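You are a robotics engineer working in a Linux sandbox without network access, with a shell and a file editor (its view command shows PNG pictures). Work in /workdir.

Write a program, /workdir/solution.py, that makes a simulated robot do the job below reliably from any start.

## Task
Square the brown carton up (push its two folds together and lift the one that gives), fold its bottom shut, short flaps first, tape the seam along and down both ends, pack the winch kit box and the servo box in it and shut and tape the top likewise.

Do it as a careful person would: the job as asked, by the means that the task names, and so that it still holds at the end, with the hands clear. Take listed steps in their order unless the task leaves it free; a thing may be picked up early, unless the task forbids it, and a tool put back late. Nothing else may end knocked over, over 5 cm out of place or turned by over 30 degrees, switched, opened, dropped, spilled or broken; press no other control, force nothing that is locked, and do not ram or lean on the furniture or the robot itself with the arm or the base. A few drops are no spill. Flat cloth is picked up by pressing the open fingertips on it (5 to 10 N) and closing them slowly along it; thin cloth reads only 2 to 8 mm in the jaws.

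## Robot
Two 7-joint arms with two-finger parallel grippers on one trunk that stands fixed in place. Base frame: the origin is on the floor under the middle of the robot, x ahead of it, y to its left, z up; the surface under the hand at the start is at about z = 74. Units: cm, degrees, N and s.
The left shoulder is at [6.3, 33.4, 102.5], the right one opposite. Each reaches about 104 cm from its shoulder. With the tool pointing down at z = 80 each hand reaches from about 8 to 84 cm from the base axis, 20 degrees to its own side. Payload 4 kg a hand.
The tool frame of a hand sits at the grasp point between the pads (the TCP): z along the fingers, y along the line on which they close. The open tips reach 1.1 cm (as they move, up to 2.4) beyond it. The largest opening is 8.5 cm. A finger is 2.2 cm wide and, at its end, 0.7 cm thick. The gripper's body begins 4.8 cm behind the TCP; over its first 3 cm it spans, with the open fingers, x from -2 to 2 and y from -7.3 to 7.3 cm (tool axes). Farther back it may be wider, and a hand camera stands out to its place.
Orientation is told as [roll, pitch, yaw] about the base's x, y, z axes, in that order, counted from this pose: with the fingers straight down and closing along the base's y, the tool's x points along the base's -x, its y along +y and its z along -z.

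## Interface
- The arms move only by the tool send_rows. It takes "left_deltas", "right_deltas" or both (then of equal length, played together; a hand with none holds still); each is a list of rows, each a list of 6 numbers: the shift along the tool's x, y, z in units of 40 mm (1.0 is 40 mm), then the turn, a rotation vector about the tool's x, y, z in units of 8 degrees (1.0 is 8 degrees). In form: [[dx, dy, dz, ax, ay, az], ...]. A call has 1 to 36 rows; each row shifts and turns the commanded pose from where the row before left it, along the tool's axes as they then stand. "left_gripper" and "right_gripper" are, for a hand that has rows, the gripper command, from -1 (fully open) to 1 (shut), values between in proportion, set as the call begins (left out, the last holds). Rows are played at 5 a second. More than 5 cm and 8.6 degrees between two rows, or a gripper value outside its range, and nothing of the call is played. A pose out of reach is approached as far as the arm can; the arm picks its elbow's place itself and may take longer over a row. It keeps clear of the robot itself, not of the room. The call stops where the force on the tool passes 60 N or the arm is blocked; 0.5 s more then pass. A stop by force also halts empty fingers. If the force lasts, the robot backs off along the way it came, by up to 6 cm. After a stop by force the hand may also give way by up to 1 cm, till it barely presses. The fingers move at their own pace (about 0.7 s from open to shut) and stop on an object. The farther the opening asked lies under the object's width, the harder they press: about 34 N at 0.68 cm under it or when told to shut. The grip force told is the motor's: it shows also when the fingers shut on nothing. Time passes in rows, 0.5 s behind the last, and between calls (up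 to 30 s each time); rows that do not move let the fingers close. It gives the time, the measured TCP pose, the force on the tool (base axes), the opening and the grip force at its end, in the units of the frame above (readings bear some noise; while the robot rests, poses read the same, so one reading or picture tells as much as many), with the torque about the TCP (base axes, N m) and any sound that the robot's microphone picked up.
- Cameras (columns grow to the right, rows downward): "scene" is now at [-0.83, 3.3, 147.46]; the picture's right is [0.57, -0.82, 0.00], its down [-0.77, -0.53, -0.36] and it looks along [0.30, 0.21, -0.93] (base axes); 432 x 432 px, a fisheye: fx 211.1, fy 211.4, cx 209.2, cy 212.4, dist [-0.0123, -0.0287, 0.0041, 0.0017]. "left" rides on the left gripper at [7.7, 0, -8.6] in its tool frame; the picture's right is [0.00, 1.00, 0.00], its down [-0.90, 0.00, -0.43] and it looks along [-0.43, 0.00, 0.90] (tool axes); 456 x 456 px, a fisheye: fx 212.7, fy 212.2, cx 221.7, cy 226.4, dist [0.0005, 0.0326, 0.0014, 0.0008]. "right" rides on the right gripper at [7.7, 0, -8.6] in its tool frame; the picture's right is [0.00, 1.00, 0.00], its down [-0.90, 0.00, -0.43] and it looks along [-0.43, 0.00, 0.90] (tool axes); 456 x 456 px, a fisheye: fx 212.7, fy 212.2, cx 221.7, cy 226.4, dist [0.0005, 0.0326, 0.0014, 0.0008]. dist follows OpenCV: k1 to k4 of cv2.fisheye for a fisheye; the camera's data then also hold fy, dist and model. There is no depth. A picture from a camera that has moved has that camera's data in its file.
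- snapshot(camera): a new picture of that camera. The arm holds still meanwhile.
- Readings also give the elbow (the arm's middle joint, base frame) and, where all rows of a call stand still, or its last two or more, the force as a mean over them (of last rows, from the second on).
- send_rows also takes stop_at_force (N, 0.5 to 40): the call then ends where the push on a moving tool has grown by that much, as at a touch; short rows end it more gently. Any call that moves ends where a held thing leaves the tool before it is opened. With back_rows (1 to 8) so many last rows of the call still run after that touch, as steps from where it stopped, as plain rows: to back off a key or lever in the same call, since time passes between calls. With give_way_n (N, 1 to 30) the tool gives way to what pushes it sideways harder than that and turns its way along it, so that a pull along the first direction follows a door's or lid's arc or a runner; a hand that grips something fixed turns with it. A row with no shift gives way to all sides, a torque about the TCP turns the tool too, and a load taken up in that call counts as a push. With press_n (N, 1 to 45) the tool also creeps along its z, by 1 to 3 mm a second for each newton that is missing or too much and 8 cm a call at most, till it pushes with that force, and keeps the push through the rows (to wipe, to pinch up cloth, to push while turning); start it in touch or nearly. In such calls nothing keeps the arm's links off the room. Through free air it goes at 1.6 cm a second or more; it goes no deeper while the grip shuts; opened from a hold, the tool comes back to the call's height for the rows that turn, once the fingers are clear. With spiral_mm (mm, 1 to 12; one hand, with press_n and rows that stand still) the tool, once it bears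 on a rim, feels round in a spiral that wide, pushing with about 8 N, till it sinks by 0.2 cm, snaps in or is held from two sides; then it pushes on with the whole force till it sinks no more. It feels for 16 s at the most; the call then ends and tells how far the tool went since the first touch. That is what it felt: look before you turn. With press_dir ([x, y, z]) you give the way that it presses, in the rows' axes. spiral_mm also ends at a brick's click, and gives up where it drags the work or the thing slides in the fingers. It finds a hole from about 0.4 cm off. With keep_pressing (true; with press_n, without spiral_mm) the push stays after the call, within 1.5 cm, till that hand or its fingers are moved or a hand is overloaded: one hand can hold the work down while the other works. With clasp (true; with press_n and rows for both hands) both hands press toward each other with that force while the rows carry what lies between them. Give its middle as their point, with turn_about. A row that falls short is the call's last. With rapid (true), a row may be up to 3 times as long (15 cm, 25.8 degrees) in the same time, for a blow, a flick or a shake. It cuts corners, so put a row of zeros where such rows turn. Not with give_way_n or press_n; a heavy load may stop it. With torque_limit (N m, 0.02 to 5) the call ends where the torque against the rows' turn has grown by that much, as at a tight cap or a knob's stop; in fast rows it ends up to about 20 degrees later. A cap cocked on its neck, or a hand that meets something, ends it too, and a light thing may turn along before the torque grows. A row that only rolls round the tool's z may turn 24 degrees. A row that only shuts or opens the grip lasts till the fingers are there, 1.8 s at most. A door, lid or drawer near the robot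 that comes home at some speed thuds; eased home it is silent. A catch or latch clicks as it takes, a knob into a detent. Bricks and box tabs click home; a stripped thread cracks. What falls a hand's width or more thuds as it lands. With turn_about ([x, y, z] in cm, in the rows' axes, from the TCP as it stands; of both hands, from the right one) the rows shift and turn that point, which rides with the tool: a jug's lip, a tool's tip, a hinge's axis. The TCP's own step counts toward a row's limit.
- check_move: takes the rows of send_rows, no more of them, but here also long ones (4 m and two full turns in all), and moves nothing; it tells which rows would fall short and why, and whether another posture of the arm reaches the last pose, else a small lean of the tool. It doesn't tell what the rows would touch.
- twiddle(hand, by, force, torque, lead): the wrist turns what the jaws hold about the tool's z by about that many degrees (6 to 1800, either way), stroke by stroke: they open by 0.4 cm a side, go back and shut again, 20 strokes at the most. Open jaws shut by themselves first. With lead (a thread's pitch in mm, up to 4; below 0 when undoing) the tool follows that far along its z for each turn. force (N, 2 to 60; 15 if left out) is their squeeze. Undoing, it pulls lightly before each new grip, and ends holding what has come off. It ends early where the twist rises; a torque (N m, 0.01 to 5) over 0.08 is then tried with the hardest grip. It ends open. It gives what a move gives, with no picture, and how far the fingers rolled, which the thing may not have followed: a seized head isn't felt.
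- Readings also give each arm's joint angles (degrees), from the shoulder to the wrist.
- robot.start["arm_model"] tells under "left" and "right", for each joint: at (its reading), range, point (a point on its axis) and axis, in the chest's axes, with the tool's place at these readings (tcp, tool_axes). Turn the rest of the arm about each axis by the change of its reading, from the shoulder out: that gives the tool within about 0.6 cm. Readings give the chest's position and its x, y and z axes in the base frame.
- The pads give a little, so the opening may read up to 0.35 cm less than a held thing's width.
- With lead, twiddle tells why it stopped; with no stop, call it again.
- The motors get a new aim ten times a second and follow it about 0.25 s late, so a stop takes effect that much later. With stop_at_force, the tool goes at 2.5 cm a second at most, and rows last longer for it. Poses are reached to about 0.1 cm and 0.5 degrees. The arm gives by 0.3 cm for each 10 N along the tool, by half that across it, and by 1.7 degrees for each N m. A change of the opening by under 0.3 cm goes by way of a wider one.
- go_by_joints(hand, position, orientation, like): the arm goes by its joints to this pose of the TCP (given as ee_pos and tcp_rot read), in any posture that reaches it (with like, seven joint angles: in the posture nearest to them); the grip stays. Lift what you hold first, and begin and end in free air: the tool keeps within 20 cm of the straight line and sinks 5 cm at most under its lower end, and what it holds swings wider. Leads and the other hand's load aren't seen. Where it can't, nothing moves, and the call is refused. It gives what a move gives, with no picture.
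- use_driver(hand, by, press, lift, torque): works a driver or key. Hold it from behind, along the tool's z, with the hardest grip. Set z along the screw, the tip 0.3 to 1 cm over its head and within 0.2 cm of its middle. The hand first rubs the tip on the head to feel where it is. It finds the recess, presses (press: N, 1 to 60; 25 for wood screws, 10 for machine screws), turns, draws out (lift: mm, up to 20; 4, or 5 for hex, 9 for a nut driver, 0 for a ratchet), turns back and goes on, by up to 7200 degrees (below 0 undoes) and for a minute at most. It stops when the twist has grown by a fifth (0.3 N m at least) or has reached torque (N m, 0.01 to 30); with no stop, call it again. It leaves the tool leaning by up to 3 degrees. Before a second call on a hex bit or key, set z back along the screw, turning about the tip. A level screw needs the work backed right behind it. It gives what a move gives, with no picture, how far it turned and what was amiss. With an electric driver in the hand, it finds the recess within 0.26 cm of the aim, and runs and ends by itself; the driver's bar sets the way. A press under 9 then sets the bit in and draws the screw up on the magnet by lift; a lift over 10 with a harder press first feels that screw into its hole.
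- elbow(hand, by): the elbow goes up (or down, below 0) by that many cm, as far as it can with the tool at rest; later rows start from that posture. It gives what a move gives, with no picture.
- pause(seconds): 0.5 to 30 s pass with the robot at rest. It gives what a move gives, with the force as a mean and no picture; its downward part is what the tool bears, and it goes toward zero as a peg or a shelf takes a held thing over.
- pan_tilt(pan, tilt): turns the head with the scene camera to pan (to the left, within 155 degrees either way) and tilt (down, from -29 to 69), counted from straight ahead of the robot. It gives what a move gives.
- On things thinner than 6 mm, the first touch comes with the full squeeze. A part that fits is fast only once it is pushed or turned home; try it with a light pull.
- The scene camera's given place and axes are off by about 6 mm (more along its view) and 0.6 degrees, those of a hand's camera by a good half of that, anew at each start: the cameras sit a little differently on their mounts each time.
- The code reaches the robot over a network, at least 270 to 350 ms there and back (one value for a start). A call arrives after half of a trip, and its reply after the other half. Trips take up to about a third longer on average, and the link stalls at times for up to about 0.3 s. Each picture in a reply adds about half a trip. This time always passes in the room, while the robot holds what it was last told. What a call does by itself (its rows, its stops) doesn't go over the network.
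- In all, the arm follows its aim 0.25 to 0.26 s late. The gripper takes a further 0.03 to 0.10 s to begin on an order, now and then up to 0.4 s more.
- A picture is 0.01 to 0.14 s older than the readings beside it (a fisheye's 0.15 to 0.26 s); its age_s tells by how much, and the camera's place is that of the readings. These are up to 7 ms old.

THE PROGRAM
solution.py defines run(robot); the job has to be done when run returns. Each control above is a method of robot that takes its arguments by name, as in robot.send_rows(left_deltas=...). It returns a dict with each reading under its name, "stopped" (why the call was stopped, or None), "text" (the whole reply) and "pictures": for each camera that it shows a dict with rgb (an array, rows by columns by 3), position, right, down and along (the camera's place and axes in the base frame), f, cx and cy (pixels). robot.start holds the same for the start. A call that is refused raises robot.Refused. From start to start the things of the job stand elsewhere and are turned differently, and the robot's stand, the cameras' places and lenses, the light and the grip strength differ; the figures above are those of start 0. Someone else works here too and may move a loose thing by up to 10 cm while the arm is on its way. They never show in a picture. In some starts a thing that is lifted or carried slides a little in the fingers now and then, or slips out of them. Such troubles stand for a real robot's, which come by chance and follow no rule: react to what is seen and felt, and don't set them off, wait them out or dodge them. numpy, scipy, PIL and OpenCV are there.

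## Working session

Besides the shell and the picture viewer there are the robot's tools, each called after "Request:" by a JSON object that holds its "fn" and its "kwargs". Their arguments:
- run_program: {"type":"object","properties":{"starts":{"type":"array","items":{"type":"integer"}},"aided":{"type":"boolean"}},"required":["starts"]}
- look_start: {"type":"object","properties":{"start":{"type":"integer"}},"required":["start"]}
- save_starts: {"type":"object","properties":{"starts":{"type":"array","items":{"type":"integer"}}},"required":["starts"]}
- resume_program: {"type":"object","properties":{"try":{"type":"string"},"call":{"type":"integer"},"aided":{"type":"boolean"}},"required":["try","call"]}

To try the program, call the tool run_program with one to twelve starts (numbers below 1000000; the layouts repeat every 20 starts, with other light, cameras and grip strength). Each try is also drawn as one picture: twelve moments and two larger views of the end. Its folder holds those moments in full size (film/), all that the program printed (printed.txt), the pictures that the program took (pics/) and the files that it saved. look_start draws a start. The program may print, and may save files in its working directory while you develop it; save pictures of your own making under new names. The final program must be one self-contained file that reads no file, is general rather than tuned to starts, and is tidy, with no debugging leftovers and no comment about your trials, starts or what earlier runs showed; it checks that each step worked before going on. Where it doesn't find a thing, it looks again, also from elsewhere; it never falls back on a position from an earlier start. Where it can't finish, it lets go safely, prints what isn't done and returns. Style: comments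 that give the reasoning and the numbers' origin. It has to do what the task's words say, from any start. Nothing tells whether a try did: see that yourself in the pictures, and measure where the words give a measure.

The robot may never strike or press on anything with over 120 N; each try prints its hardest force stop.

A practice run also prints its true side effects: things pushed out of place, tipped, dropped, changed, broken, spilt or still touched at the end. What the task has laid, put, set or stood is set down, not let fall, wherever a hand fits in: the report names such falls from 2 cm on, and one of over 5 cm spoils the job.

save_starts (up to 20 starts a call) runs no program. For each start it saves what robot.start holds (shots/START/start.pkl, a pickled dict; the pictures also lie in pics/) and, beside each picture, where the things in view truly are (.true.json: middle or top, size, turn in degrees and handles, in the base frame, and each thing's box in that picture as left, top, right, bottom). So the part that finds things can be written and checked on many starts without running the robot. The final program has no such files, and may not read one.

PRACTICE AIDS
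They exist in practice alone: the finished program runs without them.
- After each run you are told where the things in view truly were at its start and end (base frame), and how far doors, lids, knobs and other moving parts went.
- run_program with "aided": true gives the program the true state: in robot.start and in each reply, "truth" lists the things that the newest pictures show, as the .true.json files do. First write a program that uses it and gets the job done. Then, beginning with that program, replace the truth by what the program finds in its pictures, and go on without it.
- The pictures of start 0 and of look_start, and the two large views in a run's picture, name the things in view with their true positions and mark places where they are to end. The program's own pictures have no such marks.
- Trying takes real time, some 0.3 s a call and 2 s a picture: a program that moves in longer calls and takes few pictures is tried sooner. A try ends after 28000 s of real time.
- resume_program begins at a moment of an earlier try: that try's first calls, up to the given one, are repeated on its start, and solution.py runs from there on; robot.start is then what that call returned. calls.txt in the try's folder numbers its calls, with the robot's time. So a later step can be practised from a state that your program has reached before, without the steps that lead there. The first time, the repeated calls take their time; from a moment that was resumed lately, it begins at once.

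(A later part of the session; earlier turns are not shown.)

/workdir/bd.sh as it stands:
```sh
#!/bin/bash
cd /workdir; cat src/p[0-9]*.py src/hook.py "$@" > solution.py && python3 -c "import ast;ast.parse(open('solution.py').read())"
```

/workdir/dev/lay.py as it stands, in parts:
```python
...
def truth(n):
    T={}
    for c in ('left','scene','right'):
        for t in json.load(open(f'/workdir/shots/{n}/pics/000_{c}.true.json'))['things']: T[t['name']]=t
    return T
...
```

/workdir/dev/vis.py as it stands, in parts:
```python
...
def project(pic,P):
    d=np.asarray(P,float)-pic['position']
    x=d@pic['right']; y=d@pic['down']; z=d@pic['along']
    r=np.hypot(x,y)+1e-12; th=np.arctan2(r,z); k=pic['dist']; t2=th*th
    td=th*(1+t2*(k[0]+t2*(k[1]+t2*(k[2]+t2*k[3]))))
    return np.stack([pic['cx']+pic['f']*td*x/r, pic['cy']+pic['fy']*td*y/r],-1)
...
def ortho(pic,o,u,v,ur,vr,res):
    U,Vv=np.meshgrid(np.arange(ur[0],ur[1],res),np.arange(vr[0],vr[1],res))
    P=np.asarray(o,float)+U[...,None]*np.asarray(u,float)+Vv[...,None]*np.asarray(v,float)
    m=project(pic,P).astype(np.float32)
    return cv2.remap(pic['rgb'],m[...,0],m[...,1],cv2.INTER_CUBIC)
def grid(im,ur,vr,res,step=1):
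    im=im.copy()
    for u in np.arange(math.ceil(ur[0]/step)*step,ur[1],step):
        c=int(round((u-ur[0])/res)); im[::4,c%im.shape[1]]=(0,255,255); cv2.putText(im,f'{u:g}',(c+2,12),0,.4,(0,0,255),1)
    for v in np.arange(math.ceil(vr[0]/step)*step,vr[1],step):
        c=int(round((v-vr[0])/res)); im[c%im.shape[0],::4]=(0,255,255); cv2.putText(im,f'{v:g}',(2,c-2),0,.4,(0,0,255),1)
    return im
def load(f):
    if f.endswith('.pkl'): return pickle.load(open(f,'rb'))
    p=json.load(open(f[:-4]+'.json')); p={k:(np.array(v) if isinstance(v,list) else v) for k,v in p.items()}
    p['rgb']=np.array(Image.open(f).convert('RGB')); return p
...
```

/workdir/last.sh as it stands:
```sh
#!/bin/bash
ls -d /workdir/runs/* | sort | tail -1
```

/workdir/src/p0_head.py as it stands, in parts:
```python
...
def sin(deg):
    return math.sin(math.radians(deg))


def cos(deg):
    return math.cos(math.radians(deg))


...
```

Request:
{"fn": "run_program", "kwargs": {"starts": [0,1,3,6,10,13,15,18], "aided": true}}

```text
start 0: the program ran to its end; ended at 19 s after 6 calls; force stops 0; side effects: none; picture: runs/047_start0/film.png
truly, at the start (base frame, cm): brown carton middle [58.1, 0.0, 74.2], turned -113.0 degrees; winch kit box middle [68.1, 20.4, 76.2], turned -49.0 degrees; brown carton inside top [54.0, 1.8, 81.8], turned -113.0 degrees; servo box middle [49.6, 26.9, 75.8], turned -49.0 degrees; brown carton back bottom flap middle [44.1, -10.3, 75.1], turned to 0.0 degrees (shut 90.0, open 0.0); brown carton back wall middle [52.3, -13.8, 75.1], turned to 178.0 degrees (shut 90.0, open 0.0); brown carton front bottom flap middle [49.9, 3.5, 74.2], turned to 0.0 degrees (shut 90.0, open 0.0); brown carton back top flap middle [60.4, -17.2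, 75.1], turned to 0.0 degrees (shut 90.0, open 0.0); brown carton left bottom flap middle [51.7, 6.6, 74.8], turned to 0.0 degrees (shut 90.0, open 0.0); brown carton left wall middle [59.5, 3.3, 74.8], turned to 2.0 degrees (shut 90.0, open 0.0); brown carton front top flap middle [66.3, -3.4, 74.2], turned to 0.0 degrees (shut 90.0, open 0.0); brown carton left top flap middle [67.3, 0.0, 74.8], turned to 0.0 degrees (shut 90.0, open 0.0); teal club t-shirt middle [85.1, 33.1, 77.8]; red tape gun middle [54.3, -36.1, 76.9], turned -14.0 degrees
truly, at the end (base frame, cm): winch kit box middle [68.1, 20.4, 76.2], turned -49.0 degrees; brown carton inside top [54.0, 1.8, 81.8], turned -113.0 degrees; servo box middle [49.6, 26.9, 75.8], turned -49.0 degrees; red tape gun middle [54.3, -36.1, 76.9], turned -14.0 degrees; brown carton left bottom flap middle [51.7, 6.6, 74.8], turned to 0.0 degrees (shut 90.0, open 0.0); brown carton front bottom flap middle [49.9, 3.5, 74.2], turned to 0.0 degrees (shut 90.0, open 0.0); folded club t-shirt middle [54.0, -76.3, 77.1], turned -89.0 degrees; brown carton left wall middle [59.5, 3.3, 74.8], turned to 2.0 degrees (shut 90.0, open 0.0); folded club t-shirt middle [54.8, -75.8, 75.0], turned -91.0 degrees
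truly, parts that move: brown carton back bottom flap turns from 90 (shut) to 0 (open) degrees: 0 at the start, 0 to 0 on the way, 0 at the end; brown carton back wall turns from 90 (shut) to 0 (open) degrees: 178 at the start, 178 to 178 on the way, 178 at the end; brown carton front bottom flap turns from 90 (shut) to 0 (open) degrees: 0 at the start, 0 to 0 on the way, 0 at the end; brown carton back top flap turns from 90 (shut) to 0 (open) degrees: 0 at the start, 0 to 0 on the way, 0 at the end; brown carton left bottom flap turns from 90 (shut) to 0 (open) degrees: 0 at the start, 0 to 0 on the way, 0 at the end; brown carton left wall turns from 90 (shut) to 0 (open) degrees: 2 at the start, 2 to 2 on the way, 2 at the end; brown carton front top flap turns from 90 (shut) to 0 (open) degrees: 0 at the start, 0 to 0 on the way, 0 at the end; brown carton left top flap turns from 90 (shut) to 0 (open) degrees: 0 at the start, 0 to 0 on the way, 0 at the end

start 1: the program ran to its end; ended at 27 s after 6 calls; force stops 0; side effects: none; picture: runs/047_start1/film.png
truly, at the start (base frame, cm): brown carton middle [47.6, 2.1, 74.2], turned -105.0 degrees; winch kit box middle [38.6, 22.6, 76.2], turned 123.0 degrees; brown carton inside top [43.3, 3.3, 81.8], turned -105.0 degrees; servo box middle [59.7, 21.8, 75.8], turned 121.0 degrees; brown carton back bottom flap middle [35.1, -10.0, 75.1], turned to 0.0 degrees (shut 90.0, open 0.0); brown carton back wall middle [43.6, -12.4, 75.1], turned to 178.0 degrees (shut 90.0, open 0.0); brown carton front bottom flap middle [39.1, 4.4, 74.2], turned to 0.0 degrees (shut 90.0, open 0.0); brown carton left bottom flap middle [40.4, 7.7, 74.8], turned to 0.0 degrees (shut 90.0, open 0.0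); brown carton left wall middle [48.6, 5.5, 74.8], turned to 2.0 degrees (shut 90.0, open 0.0); brown carton back top flap middle [52.2, -14.7, 75.1], turned to 0.0 degrees (shut 90.0, open 0.0); brown carton front top flap middle [56.2, -0.3, 74.2], turned to 0.0 degrees (shut 90.0, open 0.0); brown carton left top flap middle [56.7, 3.2, 74.8], turned to 0.0 degrees (shut 90.0, open 0.0); teal club t-shirt middle [80.1, 33.1, 77.8]
truly, at the end (base frame, cm): brown carton middle [47.6, 2.1, 74.2], turned -105.0 degrees; winch kit box middle [38.6, 22.6, 76.2], turned 123.0 degrees; brown carton inside top [43.3, 3.3, 81.8], turned -105.0 degrees; servo box middle [59.7, 21.8, 75.8], turned 121.0 degrees; red tape gun middle [48.9, -43.5, 76.9], turned 23.0 degrees; brown carton left bottom flap middle [40.4, 7.7, 74.8], turned to 0.0 degrees (shut 90.0, open 0.0); brown carton left wall middle [48.6, 5.5, 74.8], turned to 2.0 degrees (shut 90.0, open 0.0); brown carton front bottom flap middle [39.1, 4.4, 74.2], turned to 0.0 degrees (shut 90.0, open 0.0); folded club t-shirt middle [49.0, -76.3, 77.1], turned -89.0 degrees; brown carton left top flap middle [56.7, 3.2, 74.8], turned to 0.0 degrees (shut 90.0, open 0.0); folded club t-shirt middle [49.8, -75.8, 75.0], turned -91.0 degrees; brown carton front top flap middle [56.2, -0.3, 74.2], turned to 0.0 degrees (shut 90.0, open 0.0)
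truly, parts that move: brown carton back bottom flap turns from 90 (shut) to 0 (open) degrees: 0 at the start, 0 to 0 on the way, 0 at the end; brown carton back wall turns from 90 (shut) to 0 (open) degrees: 178 at the start, 178 to 178 on the way, 178 at the end; brown carton front bottom flap turns from 90 (shut) to 0 (open) degrees: 0 at the start, 0 to 0 on the way, 0 at the end; brown carton left bottom flap turns from 90 (shut) to 0 (open) degrees: 0 at the start, 0 to 0 on the way, 0 at the end; brown carton left wall turns from 90 (shut) to 0 (open) degrees: 2 at the start, 2 to 2 on the way, 2 at the end; brown carton back top flap turns from 90 (shut) to 0 (open) degrees: 0 at the start, 0 to 0 on the way, 0 at the end; brown carton front top flap turns from 90 (shut) to 0 (open) degrees: 0 at the start, 0 to 0 on the way, 0 at the end; brown carton left top flap turns from 90 (shut) to 0 (open) degrees: 0 at the start, 0 to 0 on the way, 0 at the end

start 3: the program ran to its end; ended at 29 s after 6 calls; force stops 0; side effects: none; picture: runs/047_start3/film.png
truly, at the start (base frame, cm): brown carton middle [50.9, -20.9, 74.2], turned -94.0 degrees; winch kit box middle [44.1, 13.5, 76.2], turned 13.0 degrees; brown carton inside top [46.4, -20.5, 81.8], turned -94.0 degrees; servo box middle [63.0, 11.5, 75.8], turned -165.0 degrees; brown carton back bottom flap middle [40.8, -35.1, 75.1], turned to 0.0 degrees (shut 90.0, open 0.0); brown carton back wall middle [49.7, -35.8, 75.1], turned to 178.0 degrees (shut 90.0, open 0.0); brown carton front bottom flap middle [42.0, -20.2, 74.2], turned to 0.0 degrees (shut 90.0, open 0.0); brown carton left bottom flap middle [42.7, -16.7, 74.8], turned to 0.0 degrees (shut 90.0,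 open 0.0); brown carton left wall middle [51.1, -17.4, 74.8], turned to 2.0 degrees (shut 90.0, open 0.0); brown carton back top flap middle [58.6, -36.5, 75.1], turned to 0.0 degrees (shut 90.0, open 0.0); brown carton front top flap middle [59.7, -21.6, 74.2], turned to 0.0 degrees (shut 90.0, open 0.0); brown carton left top flap middle [59.6, -18.0, 74.8], turned to 0.0 degrees (shut 90.0, open 0.0); red tape gun middle [54.0, -55.6, 76.9], turned 20.0 degrees
truly, at the end (base frame, cm): winch kit box middle [44.1, 13.5, 76.2], turned 13.0 degrees; brown carton inside top [46.4, -20.5, 81.8], turned -94.0 degrees; servo box middle [63.0, 11.5, 75.8], turned -165.0 degrees; brown carton back bottom flap middle [40.8, -35.1, 75.1], turned to 0.0 degrees (shut 90.0, open 0.0); red tape gun middle [54.0, -55.6, 76.9], turned 20.0 degrees; brown carton back wall middle [49.7, -35.8, 75.1], turned to 178.0 degrees (shut 90.0, open 0.0); brown carton back top flap middle [58.6, -36.5, 75.1], turned to 0.0 degrees (shut 90.0, open 0.0); brown carton front bottom flap middle [42.0, -20.2, 74.2], turned to 0.0 degrees (shut 90.0, open 0.0); brown carton left bottom flap middle [42.7, -16.7, 74.8], turned to 0.0 degrees (shut 90.0, open 0.0)
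truly, parts that move: brown carton back bottom flap turns from 90 (shut) to 0 (open) degrees: 0 at the start, 0 to 0 on the way, 0 at the end; brown carton back wall turns from 90 (shut) to 0 (open) degrees: 178 at the start, 178 to 178 on the way, 178 at the end; brown carton front bottom flap turns from 90 (shut) to 0 (open) degrees: 0 at the start, 0 to 0 on the way, 0 at the end; brown carton left bottom flap turns from 90 (shut) to 0 (open) degrees: 0 at the start, 0 to 0 on the way, 0 at the end; brown carton left wall turns from 90 (shut) to 0 (open) degrees: 2 at the start, 2 to 2 on the way, 2 at the end; brown carton back top flap turns from 90 (shut) to 0 (open) degrees: 0 at the start, 0 to 0 on the way, 0 at the end; brown carton front top flap turns from 90 (shut) to 0 (open) degrees: 0 at the start, 0 to 0 on the way, 0 at the end; brown carton left top flap turns from 90 (shut) to 0 (open) degrees: 0 at the start, 0 to 0 on the way, 0 at the end

start 6: the program ran to its end; ended at 28 s after 6 calls; force stops 0; side effects: none; picture: runs/047_start6/film.png
truly, at the start (base frame, cm): winch kit box middle [40.1, 3.4, 76.2], turned -172.0 degrees; brown carton inside top [47.7, -12.6, 81.8], turned -110.0 degrees; servo box middle [41.7, 13.4, 75.8], turned 92.0 degrees; brown carton back wall middle [46.8, -28.2, 75.1], turned to 178.0 degrees (shut 90.0, open 0.0); brown carton back top flap middle [55.1, -31.3, 75.1], turned to 0.0 degrees (shut 90.0, open 0.0); brown carton back bottom flap middle [38.4, -25.2, 75.1], turned to 0.0 degrees (shut 90.0, open 0.0); brown carton left wall middle [53.1, -10.8, 74.8], turned to 2.0 degrees (shut 90.0, open 0.0); brown carton front top flap middle [60.2, -17.2, 74.2], turned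 to 0.0 degrees (shut 90.0, open 0.0); brown carton front bottom flap middle [43.5, -11.1, 74.2], turned to 0.0 degrees (shut 90.0, open 0.0); brown carton left top flap middle [61.1, -13.7, 74.8], turned to 0.0 degrees (shut 90.0, open 0.0); brown carton left bottom flap middle [45.1, -8.0, 74.8], turned to 0.0 degrees (shut 90.0, open 0.0); red tape gun middle [47.4, -53.1, 76.9], turned 0.0 degrees; carton leaflet middle [83.2, -34.8, 87.3], turned -97.0 degrees
truly, at the end (base frame, cm): winch kit box middle [40.1, 3.4, 76.2], turned -172.0 degrees; brown carton inside top [47.7, -12.6, 81.8], turned -110.0 degrees; servo box middle [41.7, 13.4, 75.8], turned 92.0 degrees; red tape gun middle [47.4, -53.1, 76.9], turned 0.0 degrees; brown carton right top flap middle [53.6, -34.4, 74.4], turned to -0.0 degrees (shut 90.0, open 0.0); brown carton back wall middle [46.8, -28.2, 75.1], turned to 178.0 degrees (shut 90.0, open 0.0); brown carton back top flap middle [55.1, -31.3, 75.1], turned to 0.0 degrees (shut 90.0, open 0.0); brown carton back bottom flap middle [38.4, -25.2, 75.1], turned to 0.0 degrees (shut 90.0, open 0.0)
truly, parts that move: brown carton back wall turns from 90 (shut) to 0 (open) degrees: 178 at the start, 178 to 178 on the way, 178 at the end; brown carton back top flap turns from 90 (shut) to 0 (open) degrees: 0 at the start, 0 to 0 on the way, 0 at the end; brown carton back bottom flap turns from 90 (shut) to 0 (open) degrees: 0 at the start, 0 to 0 on the way, 0 at the end; brown carton left wall turns from 90 (shut) to 0 (open) degrees: 2 at the start, 2 to 2 on the way, 2 at the end; brown carton front top flap turns from 90 (shut) to 0 (open) degrees: 0 at the start, 0 to 0 on the way, 0 at the end; brown carton front bottom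 flap turns from 90 (shut) to 0 (open) degrees: 0 at the start, 0 to 0 on the way, 0 at the end; brown carton left top flap turns from 90 (shut) to 0 (open) degrees: 0 at the start, 0 to 0 on the way, 0 at the end; brown carton left bottom flap turns from 90 (shut) to 0 (open) degrees: 0 at the start, 0 to 0 on the way, 0 at the end

start 10: the program ran to its end; ended at 19 s after 6 calls; force stops 0; side effects: none; picture: runs/047_start10/film.png
truly, at the start (base frame, cm): brown carton middle [35.5, -1.2, 74.2], turned -66.0 degrees; winch kit box middle [38.3, 20.2, 76.2], turned -20.0 degrees; brown carton inside top [31.4, -3.0, 81.8], turned -66.0 degrees; servo box middle [42.9, 33.4, 75.8], turned -145.0 degrees; brown carton back top flap middle [49.6, -11.4, 75.1], turned to 0.0 degrees (shut 90.0, open 0.0); brown carton back wall middle [41.5, -14.9, 75.1], turned to 178.0 degrees (shut 90.0, open 0.0); carton leaflet middle [68.3, -6.6, 87.3], turned -76.0 degrees; brown carton front top flap middle [43.6, 2.4, 74.2], turned to 0.0 degrees (shut 90.0, open 0.0); teal club t-shirt middle [70.1, 33.2, 77.8]; brown carton left top flap middle [41.9, 5.4, 74.8], turned to 0.0 degrees (shut 90.0, open 0.0); brown carton back bottom flap middle [33.3, -18.5, 75.1], turned to 0.0 degrees (shut 90.0, open 0.0); brown carton left wall middle [34.1, 2.1, 74.8], turned to 2.0 degrees (shut 90.0, open 0.0); brown carton front bottom flap middle [27.3, -4.7, 74.2], turned to 0.0 degrees (shut 90.0, open 0.0); brown carton left bottom flap middle [26.3, -1.3, 74.8], turned to 0.0 degrees (shut 90.0, open 0.0); red tape gun middle [43.5, -43.2, 76.9], turned -4.0 degrees
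truly, at the end (base frame, cm): winch kit box middle [38.3, 20.2, 76.2], turned -20.0 degrees; brown carton inside top [31.4, -3.0, 81.8], turned -66.0 degrees; servo box middle [42.9, 33.4, 75.8], turned -145.0 degrees; red tape gun middle [43.5, -43.2, 76.9], turned -4.0 degrees; brown carton left top flap middle [41.9, 5.4, 74.8], turned to 0.0 degrees (shut 90.0, open 0.0); brown carton left wall middle [34.1, 2.1, 74.8], turned to 2.0 degrees (shut 90.0, open 0.0); brown carton front top flap middle [43.6, 2.4, 74.2], turned to 0.0 degrees (shut 90.0, open 0.0); folded club t-shirt middle [39.0, -76.3, 77.1], turned -89.0 degrees; folded club t-shirt middle [39.9, -75.8, 75.0], turned -91.0 degrees; teal club t-shirt middle [70.1, 33.2, 77.8]; teal club t-shirt middle [70.4, -55.6, 77.5]; brown carton back bottom flap middle [33.3, -18.5, 75.1], turned to 0.0 degrees (shut 90.0, open 0.0); brown carton left bottom flap middle [26.3, -1.3, 74.8], turned to 0.0 degrees (shut 90.0, open 0.0)
truly, parts that move: brown carton back top flap turns from 90 (shut) to 0 (open) degrees: 0 at the start, 0 to 0 on the way, 0 at the end; brown carton back wall turns from 90 (shut) to 0 (open) degrees: 178 at the start, 178 to 178 on the way, 178 at the end; brown carton front top flap turns from 90 (shut) to 0 (open) degrees: 0 at the start, 0 to 0 on the way, 0 at the end; brown carton left top flap turns from 90 (shut) to 0 (open) degrees: 0 at the start, 0 to 0 on the way, 0 at the end; brown carton back bottom flap turns from 90 (shut) to 0 (open) degrees: 0 at the start, 0 to 0 on the way, 0 at the end; brown carton left wall turns from 90 (shut) to 0 (open) degrees: 2 at the start, 2 to 2 on the way, 2 at the end; brown carton front bottom flap turns from 90 (shut)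 to 0 (open) degrees: 0 at the start, 0 to 0 on the way, 0 at the end; brown carton left bottom flap turns from 90 (shut) to 0 (open) degrees: 0 at the start, 0 to 0 on the way, 0 at the end

start 13: the program ran to its end; ended at 27 s after 6 calls; force stops 0; side effects: none; picture: runs/047_start13/film.png
truly, at the start (base frame, cm): winch kit box middle [52.3, 29.1, 76.2], turned 7.0 degrees; brown carton inside top [50.6, -3.8, 81.8], turned -119.0 degrees; servo box middle [53.9, 15.2, 75.8], turned 19.0 degrees; brown carton back bottom flap middle [39.4, -14.7, 75.1], turned to 0.0 degrees (shut 90.0, open 0.0); brown carton back wall middle [47.2, -19.1, 75.1], turned to 178.0 degrees (shut 90.0, open 0.0); brown carton front bottom flap middle [46.7, -1.7, 74.2], turned to 0.0 degrees (shut 90.0, open 0.0); brown carton left bottom flap middle [48.8, 1.2, 74.8], turned to 0.0 degrees (shut 90.0, open 0.0); brown carton left wall middle [56.2, -2.9, 74.8], turned to 2.0 degrees (shut 90.0, open 0.0); brown carton back top flap middle [55.0, -23.4, 75.1], turned to 0.0 degrees (shut 90.0, open 0.0); brown carton front top flap middle [62.2, -10.3, 74.2], turned to 0.0 degrees (shut 90.0, open 0.0); brown carton left top flap middle [63.6, -7.0, 74.8], turned to 0.0 degrees (shut 90.0, open 0.0); teal club t-shirt middle [80.1, 28.1, 77.8]
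truly, at the end (base frame, cm): brown carton middle [54.5, -6.0, 74.2], turned -119.0 degrees; winch kit box middle [52.3, 29.1, 76.2], turned 7.0 degrees; brown carton inside top [50.6, -3.8, 81.8], turned -119.0 degrees; servo box middle [53.9, 15.2, 75.8], turned 19.0 degrees; red tape gun middle [55.8, -45.3, 76.9], turned -5.0 degrees; brown carton left bottom flap middle [48.8, 1.2, 74.8], turned to 0.0 degrees (shut 90.0, open 0.0); brown carton back top flap middle [55.0, -23.4, 75.1], turned to 0.0 degrees (shut 90.0, open 0.0); brown carton front bottom flap middle [46.7, -1.7, 74.2], turned to 0.0 degrees (shut 90.0, open 0.0); brown carton back wall middle [47.2, -19.1, 75.1], turned to 178.0 degrees (shut 90.0, open 0.0)
truly, parts that move: brown carton back bottom flap turns from 90 (shut) to 0 (open) degrees: 0 at the start, 0 to 0 on the way, 0 at the end; brown carton back wall turns from 90 (shut) to 0 (open) degrees: 178 at the start, 178 to 178 on the way, 178 at the end; brown carton front bottom flap turns from 90 (shut) to 0 (open) degrees: 0 at the start, 0 to 0 on the way, 0 at the end; brown carton left bottom flap turns from 90 (shut) to 0 (open) degrees: 0 at the start, 0 to 0 on the way, 0 at the end; brown carton left wall turns from 90 (shut) to 0 (open) degrees: 2 at the start, 2 to 2 on the way, 2 at the end; brown carton back top flap turns from 90 (shut) to 0 (open) degrees: 0 at the start, 0 to 0 on the way, 0 at the end; brown carton front top flap turns from 90 (shut) to 0 (open) degrees: 0 at the start, 0 to 0 on the way, 0 at the end; brown carton left top flap turns from 90 (shut) to 0 (open) degrees: 0 at the start, 0 to 0 on the way, 0 at the end

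start 15: the program ran to its end; ended at 21 s after 6 calls; force stops 0; side effects: none; picture: runs/047_start15/film.png
truly, at the start (base frame, cm): winch kit box middle [32.4, -7.8, 76.2], turned 12.0 degrees; brown carton inside top [43.2, -25.2, 81.8], turned -81.0 degrees; servo box middle [48.7, -4.5, 75.8], turned 142.0 degrees; brown carton back wall middle [50.0, -39.3, 75.1], turned to 178.0 degrees (shut 90.0, open 0.0); brown carton back top flap middle [58.8, -37.9, 75.1], turned to 0.0 degrees (shut 90.0, open 0.0); brown carton back bottom flap middle [41.2, -40.7, 75.1], turned to 0.0 degrees (shut 90.0, open 0.0); red tape gun middle [45.6, -65.6, 76.9], turned 5.0 degrees; carton leaflet middle [73.7, -33.7, 87.3], turned -87.0 degrees; brown carton left bottom flap middle [38.7, -22.4, 74.8], turned to 0.0 degrees (shut 90.0, open 0.0); brown carton left wall middle [47.1, -21.0, 74.8], turned to 2.0 degrees (shut 90.0, open 0.0); brown carton front bottom flap middle [38.9, -25.9, 74.2], turned to 0.0 degrees (shut 90.0, open 0.0); brown carton left top flap middle [55.5, -19.7, 74.8], turned to 0.0 degrees (shut 90.0, open 0.0); brown carton front top flap middle [56.4, -23.1, 74.2], turned to 0.0 degrees (shut 90.0, open 0.0); teal club t-shirt middle [75.4, -75.6, 77.5]
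truly, at the end (base frame, cm): winch kit box middle [32.4, -7.8, 76.2], turned 12.0 degrees; brown carton inside top [43.2, -25.2, 81.8], turned -81.0 degrees; servo box middle [48.7, -4.5, 75.8], turned 142.0 degrees; brown carton back bottom flap middle [41.2, -40.7, 75.1], turned to 0.0 degrees (shut 90.0, open 0.0); brown carton back wall middle [50.0, -39.3, 75.1], turned to 178.0 degrees (shut 90.0, open 0.0); red tape gun middle [45.6, -65.6, 76.9], turned 5.0 degrees; brown carton back top flap middle [58.8, -37.9, 75.1], turned to 0.0 degrees (shut 90.0, open 0.0); brown carton front bottom flap middle [38.9, -25.9, 74.2], turned to 0.0 degrees (shut 90.0, open 0.0); brown carton left bottom flap middle [38.7, -22.4, 74.8], turned to 0.0 degrees (shut 90.0, open 0.0); brown carton left wall middle [47.1, -21.0, 74.8], turned to 2.0 degrees (shut 90.0, open 0.0); carton leaflet middle [73.7, -33.7, 87.3], turned -87.0 degrees; brown carton front top flap middle [56.4, -23.1, 74.2], turned to 0.0 degrees (shut 90.0, open 0.0); brown carton left top flap middle [55.5, -19.7, 74.8], turned to 0.0 degrees (shut 90.0, open 0.0)
truly, parts that move: brown carton back wall turns from 90 (shut) to 0 (open) degrees: 178 at the start, 178 to 178 on the way, 178 at the end; brown carton back top flap turns from 90 (shut) to 0 (open) degrees: 0 at the start, 0 to 0 on the way, 0 at the end; brown carton back bottom flap turns from 90 (shut) to 0 (open) degrees: 0 at the start, 0 to 0 on the way, 0 at the end; brown carton left bottom flap turns from 90 (shut) to 0 (open) degrees: 0 at the start, 0 to 0 on the way, 0 at the end; brown carton left wall turns from 90 (shut) to 0 (open) degrees: 2 at the start, 2 to 2 on the way, 2 at the end; brown carton front bottom flap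 turns from 90 (shut) to 0 (open) degrees: 0 at the start, 0 to 0 on the way, 0 at the end; brown carton left top flap turns from 90 (shut) to 0 (open) degrees: 0 at the start, 0 to 0 on the way, 0 at the end; brown carton front top flap turns from 90 (shut) to 0 (open) degrees: 0 at the start, 0 to 0 on the way, 0 at the end

start 18: the program ran to its end; ended at 29 s after 6 calls; force stops 0; side effects: none; picture: runs/047_start18/film.png
truly, at the start (base frame, cm): brown carton middle [38.5, -9.9, 74.2], turned -95.0 degrees; winch kit box middle [45.1, 20.6, 76.2], turned -33.0 degrees; brown carton inside top [34.1, -9.5, 81.8], turned -95.0 degrees; servo box middle [42.9, 7.8, 75.8], turned -40.0 degrees; teal club t-shirt middle [70.1, 23.2, 77.8]; brown carton back top flap middle [46.1, -25.6, 75.1], turned to 0.0 degrees (shut 90.0, open 0.0); brown carton back wall middle [37.2, -24.8, 75.1], turned to 178.0 degrees (shut 90.0, open 0.0); carton leaflet middle [69.9, -16.6, 87.3], turned -74.0 degrees; brown carton front top flap middle [47.4, -10.6, 74.2], turned to 0.0 degrees (shut 90.0, open 0.0); brown carton back bottom flap middle [28.4, -24.0, 75.1], turned to 0.0 degrees (shut 90.0, open 0.0); brown carton left top flap middle [47.3, -7.1, 74.8], turned to 0.0 degrees (shut 90.0, open 0.0); brown carton left wall middle [38.8, -6.4, 74.8], turned to 2.0 degrees (shut 90.0, open 0.0); red tape gun middle [42.9, -56.1, 76.9], turned 13.0 degrees; brown carton front bottom flap middle [29.7, -9.1, 74.2], turned to 0.0 degrees (shut 90.0, open 0.0); brown carton left bottom flap middle [30.4, -5.6, 74.8], turned to 0.0 degrees (shut 90.0, open 0.0)
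truly, at the end (base frame, cm): brown carton middle [38.5, -9.9, 74.2], turned -95.0 degrees; winch kit box middle [45.1, 20.6, 76.2], turned -33.0 degrees; brown carton inside top [34.1, -9.5, 81.8], turned -95.0 degrees; servo box middle [42.9, 7.8, 75.8], turned -40.0 degrees; red tape gun middle [42.9, -56.1, 76.9], turned 13.0 degrees; brown carton back top flap middle [46.1, -25.6, 75.1], turned to 0.0 degrees (shut 90.0, open 0.0); brown carton back wall middle [37.2, -24.8, 75.1], turned to 178.0 degrees (shut 90.0, open 0.0); brown carton back bottom flap middle [28.4, -24.0, 75.1], turned to 0.0 degrees (shut 90.0, open 0.0); teal club t-shirt middle [70.1, 23.2, 77.8]; brown carton left wall middle [38.8, -6.4, 74.8], turned to 2.0 degrees (shut 90.0, open 0.0)
truly, parts that move: brown carton back top flap turns from 90 (shut) to 0 (open) degrees: 0 at the start, 0 to 0 on the way, 0 at the end; brown carton back wall turns from 90 (shut) to 0 (open) degrees: 178 at the start, 178 to 178 on the way, 178 at the end; brown carton front top flap turns from 90 (shut) to 0 (open) degrees: 0 at the start, 0 to 0 on the way, 0 at the end; brown carton back bottom flap turns from 90 (shut) to 0 (open) degrees: 0 at the start, 0 to 0 on the way, 0 at the end; brown carton left top flap turns from 90 (shut) to 0 (open) degrees: 0 at the start, 0 to 0 on the way, 0 at the end; brown carton left wall turns from 90 (shut) to 0 (open) degrees: 2 at the start, 2 to 2 on the way, 2 at the end; brown carton front bottom flap turns from 90 (shut) to 0 (open) degrees: 0 at the start, 0 to 0 on the way, 0 at the end; brown carton left bottom flap turns from 90 (shut) to 0 (open) degrees: 0 at the start, 0 to 0 on the way, 0 at the end
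```

```bash
cd /workdir; for d in $(ls -d runs/* | tail -8); do echo $d $(stat -c %y $d/log.txt | cut -c12-19); tail -1 $d/log.txt; done; cat $(./last.sh)/log.txt; cat $(./last.sh)/calls.txt | cut -c1-150; ls $(./last.sh) $(./last.sh)/pics
```

```text
runs/047_start0 22:06:40
| bro [58.1, 0.0, 74.2] y-113 t0 | red [54.3, -36.1, 76.9] y-14 t0 | win [68.1, 20.4, 76.2] y-49 t0 | ser [49.6, 26.9, 75.8] y-49 t0 
runs/047_start1 22:06:14
| bro [47.6, 2.1, 74.2] y-105 t0 | red [48.9, -43.5, 76.9] y23 t0 | win [38.6, 22.6, 76.2] y123 t0 | ser [59.7, 21.8, 75.8] y121 t0 
runs/047_start10 22:06:41
| bro [35.5, -1.2, 74.2] y-66 t0 | red [43.5, -43.2, 76.9] y-4 t0 | win [38.3, 20.2, 76.2] y-20 t0 | ser [42.9, 33.4, 75.8] y-145 t0 
runs/047_start13 22:06:13
backW=178 | bro [54.5, -6.0, 74.2] y-119 t0 | red [55.8, -45.3, 76.9] y-5 t0 | win [52.3, 29.1, 76.2] y7 t0 | ser [53.9, 15.2, 75.8] y19 t0 
runs/047_start15 22:06:41
backW=178 | red [45.6, -65.6, 76.9] y5 t0 | win [32.4, -7.8, 76.2] y12 t0 | ser [48.7, -4.5, 75.8] y142 t0 
runs/047_start18 22:06:47
backW=178 | bro [38.5, -9.9, 74.2] y-95 t0 | red [42.9, -56.1, 76.9] y13 t0 | win [45.1, 20.6, 76.2] y-33 t0 | ser [42.9, 7.8, 75.8] y-40 t0 
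runs/047_start3 22:06:15
backW=178 | bro [50.9, -20.9, 74.2] y-94 t0 | red [54.0, -55.6, 76.9] y20 t0 | win [44.1, 13.5, 76.2] y13 t0 | ser [63.0, 11.5, 75.8] y-165 t0 
runs/047_start6 22:06:15
backW=178 | red [47.4, -53.1, 76.9] y0 t0 | win [40.1, 3.4, 76.2] y-172 t0 | ser [41.7, 13.4, 75.8] y92 t0 
  #1 1s pan_  
  #2 14s go_b0  L[40.0,26.0,106.0] F[-0.5,0.0,-0.4] g8.51 q[-22,6,-26,99,-10,74,-90] 
  #3 26s go_b0  R[40.0,-48.0,106.0] F[0.7,0.1,-0.2] g8.55 q[-80,30,-76,88,18,85,-86] 
backW=178 | red [47.4, -53.1, 76.9] y0 t0 | win [40.1, 3.4, 76.2] y-172 t0 | ser [41.7, 13.4, 75.8] y92 t0 
1 1.4 s pan_tilt
2 14.1 s go_by_joints
3 26.5 s go_by_joints
4 26.8 s snapshot
5 27.3 s snapshot
6 27.8 s snapshot
/workdir/runs/047_start6:
calls.txt
film
film.png
log.txt
pics
printed.txt
solution.py
v004_survey_scene.pkl
v005_survey_left.pkl
v006_survey_right.pkl

/workdir/runs/047_start6/pics:
000_left.json
000_left.png
000_right.json
000_right.png
000_scene.json
000_scene.png
006_scene.json
006_scene.png
007_left.json
007_left.png
008_right.json
008_right.png
```

```bash
cd /workdir; cat > sheet.py <<'E'
import sys,pickle,numpy as np,cv2
from PIL import Image
out,scale,cols=sys.argv[1],float(sys.argv[2]),int(sys.argv[3]); ims=[]
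for f in sys.argv[4:]:
    d=pickle.load(open(f,'rb')); im=(d['pic'] if 'pic' in d else d)['rgb']; s=int(440*scale)
    im=cv2.resize(im,(s,s),interpolation=cv2.INTER_AREA if scale<1 else cv2.INTER_CUBIC)
    cv2.putText(im,f.replace('runs/','').replace('start','').replace('.pkl',''),(2,11),0,.4,(255,255,0),1); ims.append(im)
while len(ims)%cols: ims.append(ims[0]*0)
Image.fromarray(np.vstack([np.hstack(ims[i:i+cols]) for i in range(0,len(ims),cols)])).save(out)
E
python3 sheet.py tmp/a.png 1 4 runs/047_*/v004*; python3 sheet.py tmp/b.png 1 4 runs/047_start{0,10,15,18}/v005* runs/047_start{0,10,15,18}/v006*
```

```text
(no output)
```

View /workdir/tmp/a.png

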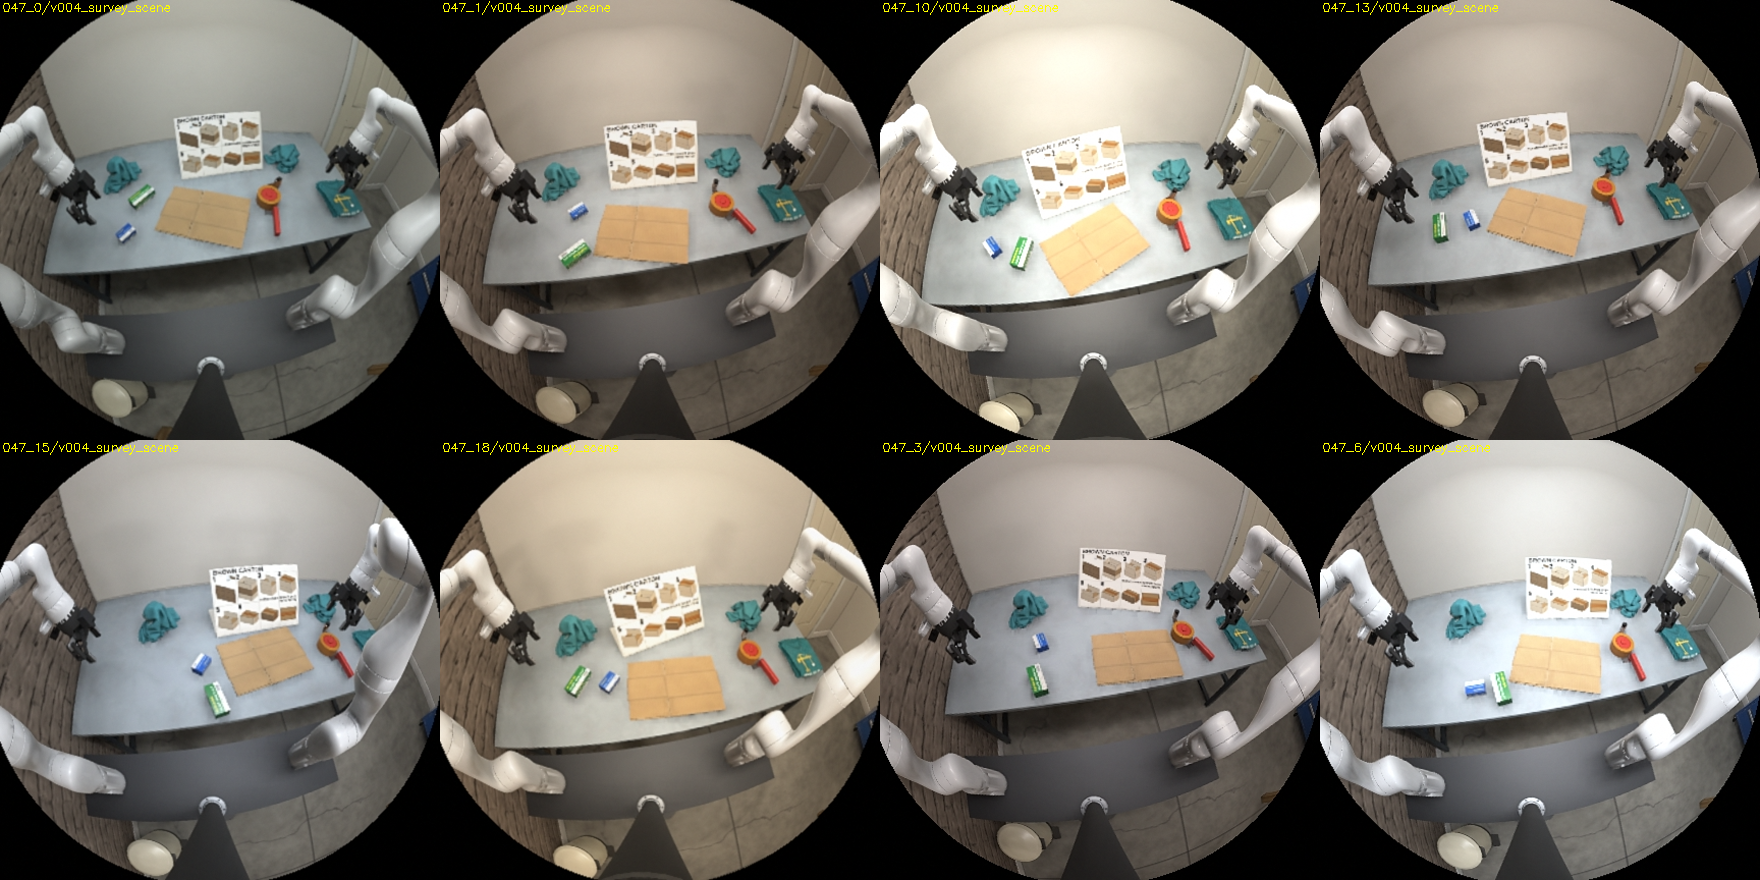

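View /workdir/tmp/b.png

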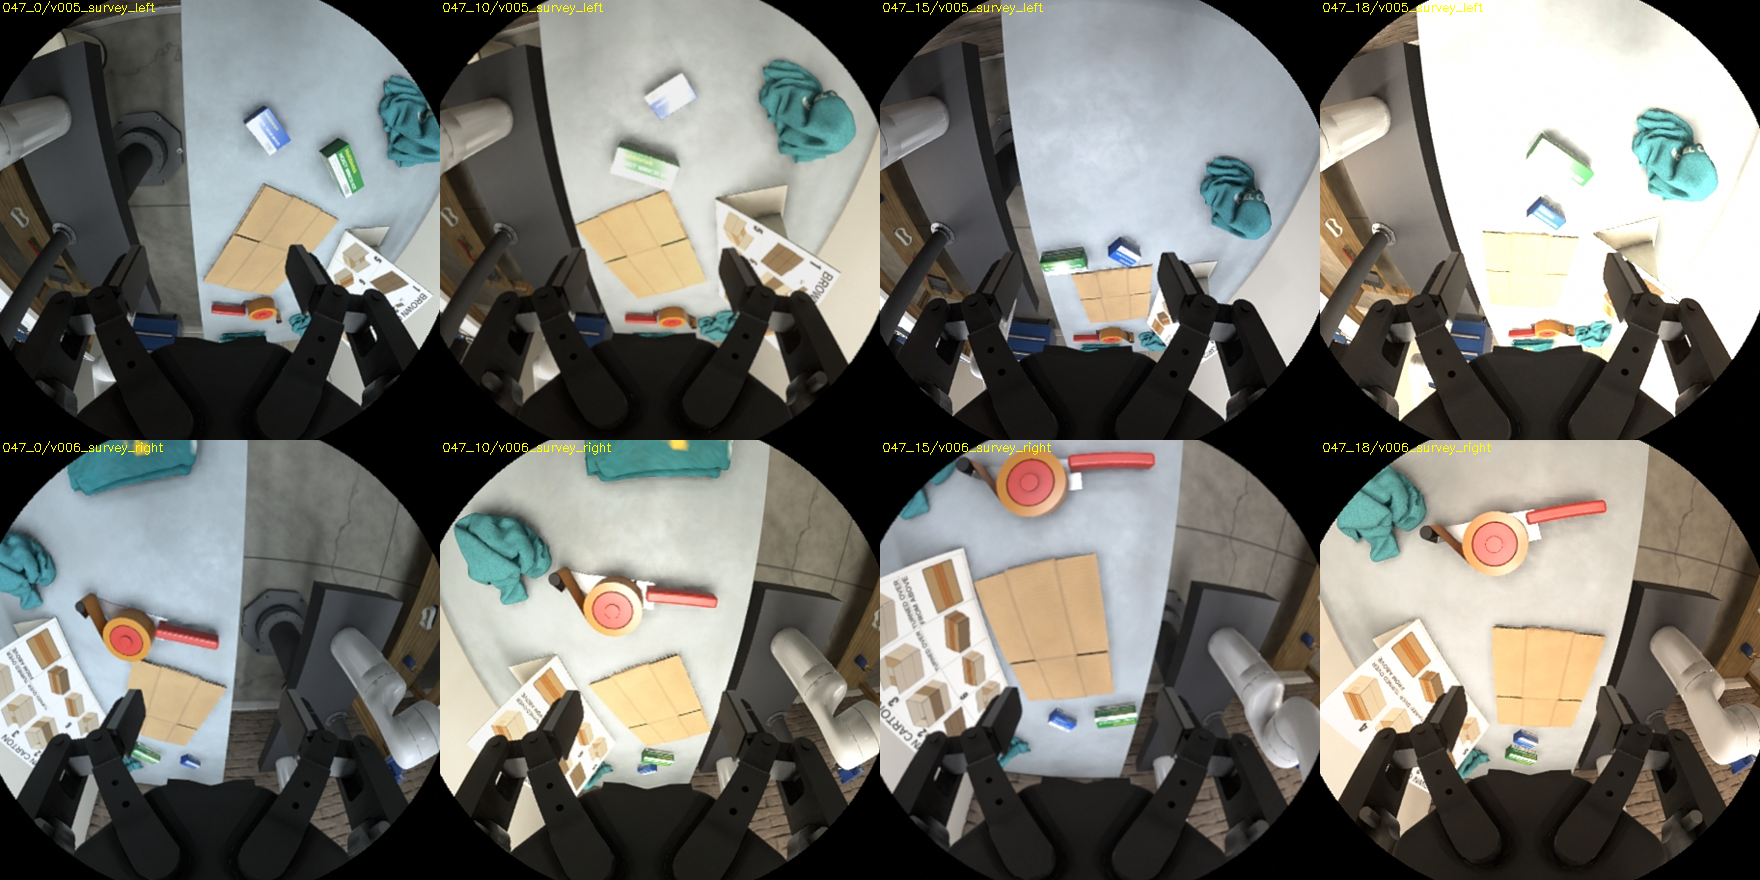

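```bash
cd /workdir; python3 - <<'E'
import sys,pickle,glob,numpy as np,cv2
sys.path.insert(0,'dev')
from vis import *
from lay import truth
from PIL import Image
rows=[];ims=[]
for n in range(20):
    st=pickle.load(open(f'shots/{n}/start.pkl','rb')); T=truth(n); s=f'{n:2d}'
    for c in ('scene','left','right'):
        p=st['pictures'][c]
        g=np.mgrid[36:60:1.,-40:30:1.].reshape(2,-1).T; uv=project(p,np.c_[g,np.full(len(g),74.)]).astype(int)
        ok=(np.hypot(uv[:,0]-p['cx'],uv[:,1]-p['cy'])<215)&(uv.min(1)>=0)&(uv.max(1)<p['rgb'].shape[0])
        px=p['rgb'][uv[ok,1],uv[ok,0]].astype(float); px=px[px.max(1)>70]
        ch=(px[:,0]-px[:,2])/px.sum(1)
        s+=f" | t{np.median(px[ch<.04],0).astype(int)} c{np.median(px[ch>.07],0).astype(int) if (ch>.07).sum()>5 else '-'}"
    print(s)
# zoom on boxes
for f in ['047_start0/v005','047_start1/v005','047_start3/v005','047_start13/v005','047_start6/v005','047_start18/v005','047_start0/v004','047_start10/v004','047_start18/v004']:
    d=pickle.load(open(glob.glob('runs/'+f+'*')[0],'rb'))
    for k in ('winch kit box','servo box'):
        t=d['truth'].get(k)
        if not t: ims.append(np.zeros((180,180,3),np.uint8)); continue
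        a=np.radians(t['yaw']); u=np.array([np.cos(a),np.sin(a),0]); v=np.array([np.sin(a),-np.cos(a),0])
        ims.append(ortho(d['pic'],np.r_[t['centre'][:2],t['foot_top_z'][1]],u,v,(-9,9),(-9,9),.1))
Image.fromarray(np.vstack([np.hstack(ims[0::2]),np.hstack(ims[1::2])])).save('tmp/a.png')
E
```

```text
 0 | t[143 154 159] c[160 137  99] | t[161 176 184] c[177 154 116] | t[183 201 214] c[203 177 138]
 1 | t[175 174 168] c[197 155 107] | t[224 236 235] c[244 205 149] | t[187 188 184] c[207 170 120]
 2 | t[162 165 164] c[181 147 103] | t[191 191 188] c[208 166 119] | t[212 215 214] c[234 188 135]
 3 | t[155 157 160] c[178 143 106] | t[216 228 237] c[237 203 157] | t[182 196 206] c[211 182 141]
 4 | t[168 171 166] c[202 164 112] | t[177 186 184] c[204 171 120] | t[178 180 174] c[207 167 114]
 5 | t[211 204 195] c[229 176 120] | t[208 212 209] c[218 178 127] | t[162 171 175] c[177 149 109]
 6 | t[203 214 224] c[244 210 160] | t[255 255 255] c[255 254 195] | t[241 240 239] c[255 245 183]
 7 | t[205 199 188] c[231 183 125] | t[254 254 245] c[255 234 169] | t[255 250 236] c[255 228 162]
 8 | t[180 190 197] c[198 166 127] | t[193 199 207] c[209 172 131] | t[186 193 200] c[207 172 130]
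 9 | t[181 183 175] c[213 172 118] | t[231 237 236] c[255 225 162] | t[190 194 190] c[220 182 130]
10 | t[236 240 234] c[248 205 145] | t[242 245 235] c[254 216 152] | t[223 226 216] c[235 200 140]
11 | t[128 138 146] c[150 129  96] | t[159 168 173] c[178 149 111] | t[178 191 195] c[210 178 132]
12 | t[190 192 183] c[211 169 115] | t[255 255 248] c[255 232 158] | t[194 196 189] c[212 172 119]
13 | t[173 174 174] c[202 162 115] | t[199 205 206] c[229 190 138] | t[208 214 215] c[241 201 147]
14 | t[149 154 155] c[178 146 103] | t[180 182 181] c[206 166 117] | t[188 189 185] c[222 177 123]
15 | t[133 142 151] c[163 137 102] | t[188 198 211] c[228 192 150] | t[203 212 223] c[230 193 148]
16 | t[170 173 171] c[203 164 117] | t[180 188 190] c[221 183 134] | t[187 189 184] c[211 170 119]
17 | t[144 150 157] c[170 140 103] | t[208 213 215] c[231 188 138] | t[197 203 212] c[228 189 143]
18 | t[156 155 146] c[179 141  92] | t[255 255 254] c[255 255 183] | t[242 234 221] c[255 214 148]
19 | t[185 193 193] c[208 172 123] | t[221 243 254] c[230 213 167] | t[187 189 191] c[206 170 125]
```

View /workdir/tmp/a.png

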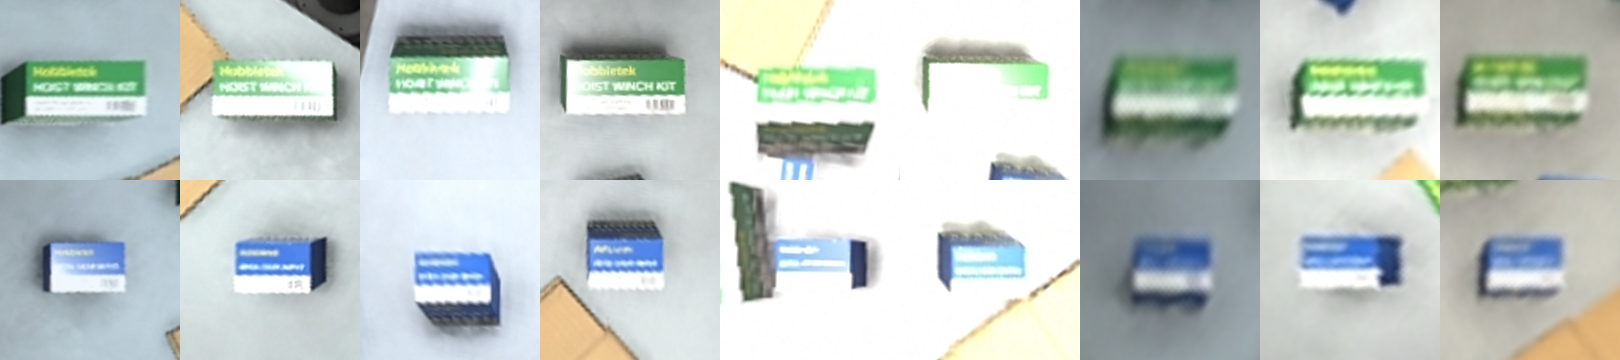

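```bash
cd /workdir; python3 - <<'E'
import sys,pickle,glob,numpy as np,cv2
sys.path.insert(0,'dev')
from vis import *
from PIL import Image
ims=[]
for f,z in [('047_start10/v006',79.8),('047_start10/v006',78.3),('047_start0/v006',79.8),('047_start0/v006',78.3)]:
    d=pickle.load(open(glob.glob('runs/'+f+'*')[0],'rb'))
    t=d['truth']['red tape gun']
    a=np.radians(t['yaw']); u=np.array([np.cos(a),np.sin(a),0]); v=np.array([-np.sin(a),np.cos(a),0])
    ims.append(grid(ortho(d['pic'],np.r_[t['centre'][:2],z],u,v,(-17,17),(-8,8),.04),(-17,17),(-8,8),.04,2))
Image.fromarray(np.vstack([np.hstack(ims[:2]),np.hstack(ims[2:])])).save('tmp/a.png')
E
ls runs/046_start12 runs/036_start12
```

```text
runs/036_start12:
b48_scene.pkl
b48_scene.png
b54_scene.pkl
b54_scene.png
b60_scene.pkl
b60_scene.png
b66_scene.pkl
b66_scene.png
b72_scene.pkl
b72_scene.png
b80_scene.pkl
b80_scene.png
calls.txt
film
film.png
grasp.pkl
grasp.png
hold_scene.pkl
hold_scene.png
log.txt
pics
printed.txt
solution.py
sw_scene.pkl
sw_scene.png
t1_scene.pkl
t1_scene.png
t2_scene.pkl
t2_scene.png
t3_scene.pkl
t3_scene.png
t4_scene.pkl
t4_scene.png
t5_scene.pkl
t5_scene.png
t6_scene.pkl
t6_scene.png
up_right.pkl
up_right.png
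up_scene.pkl
up_scene.png

runs/046_start12:
c_left.pkl
c_left.png
c_scene.pkl
c_scene.png
calls.txt
film
film.png
log.txt
pics
printed.txt
solution.py
```

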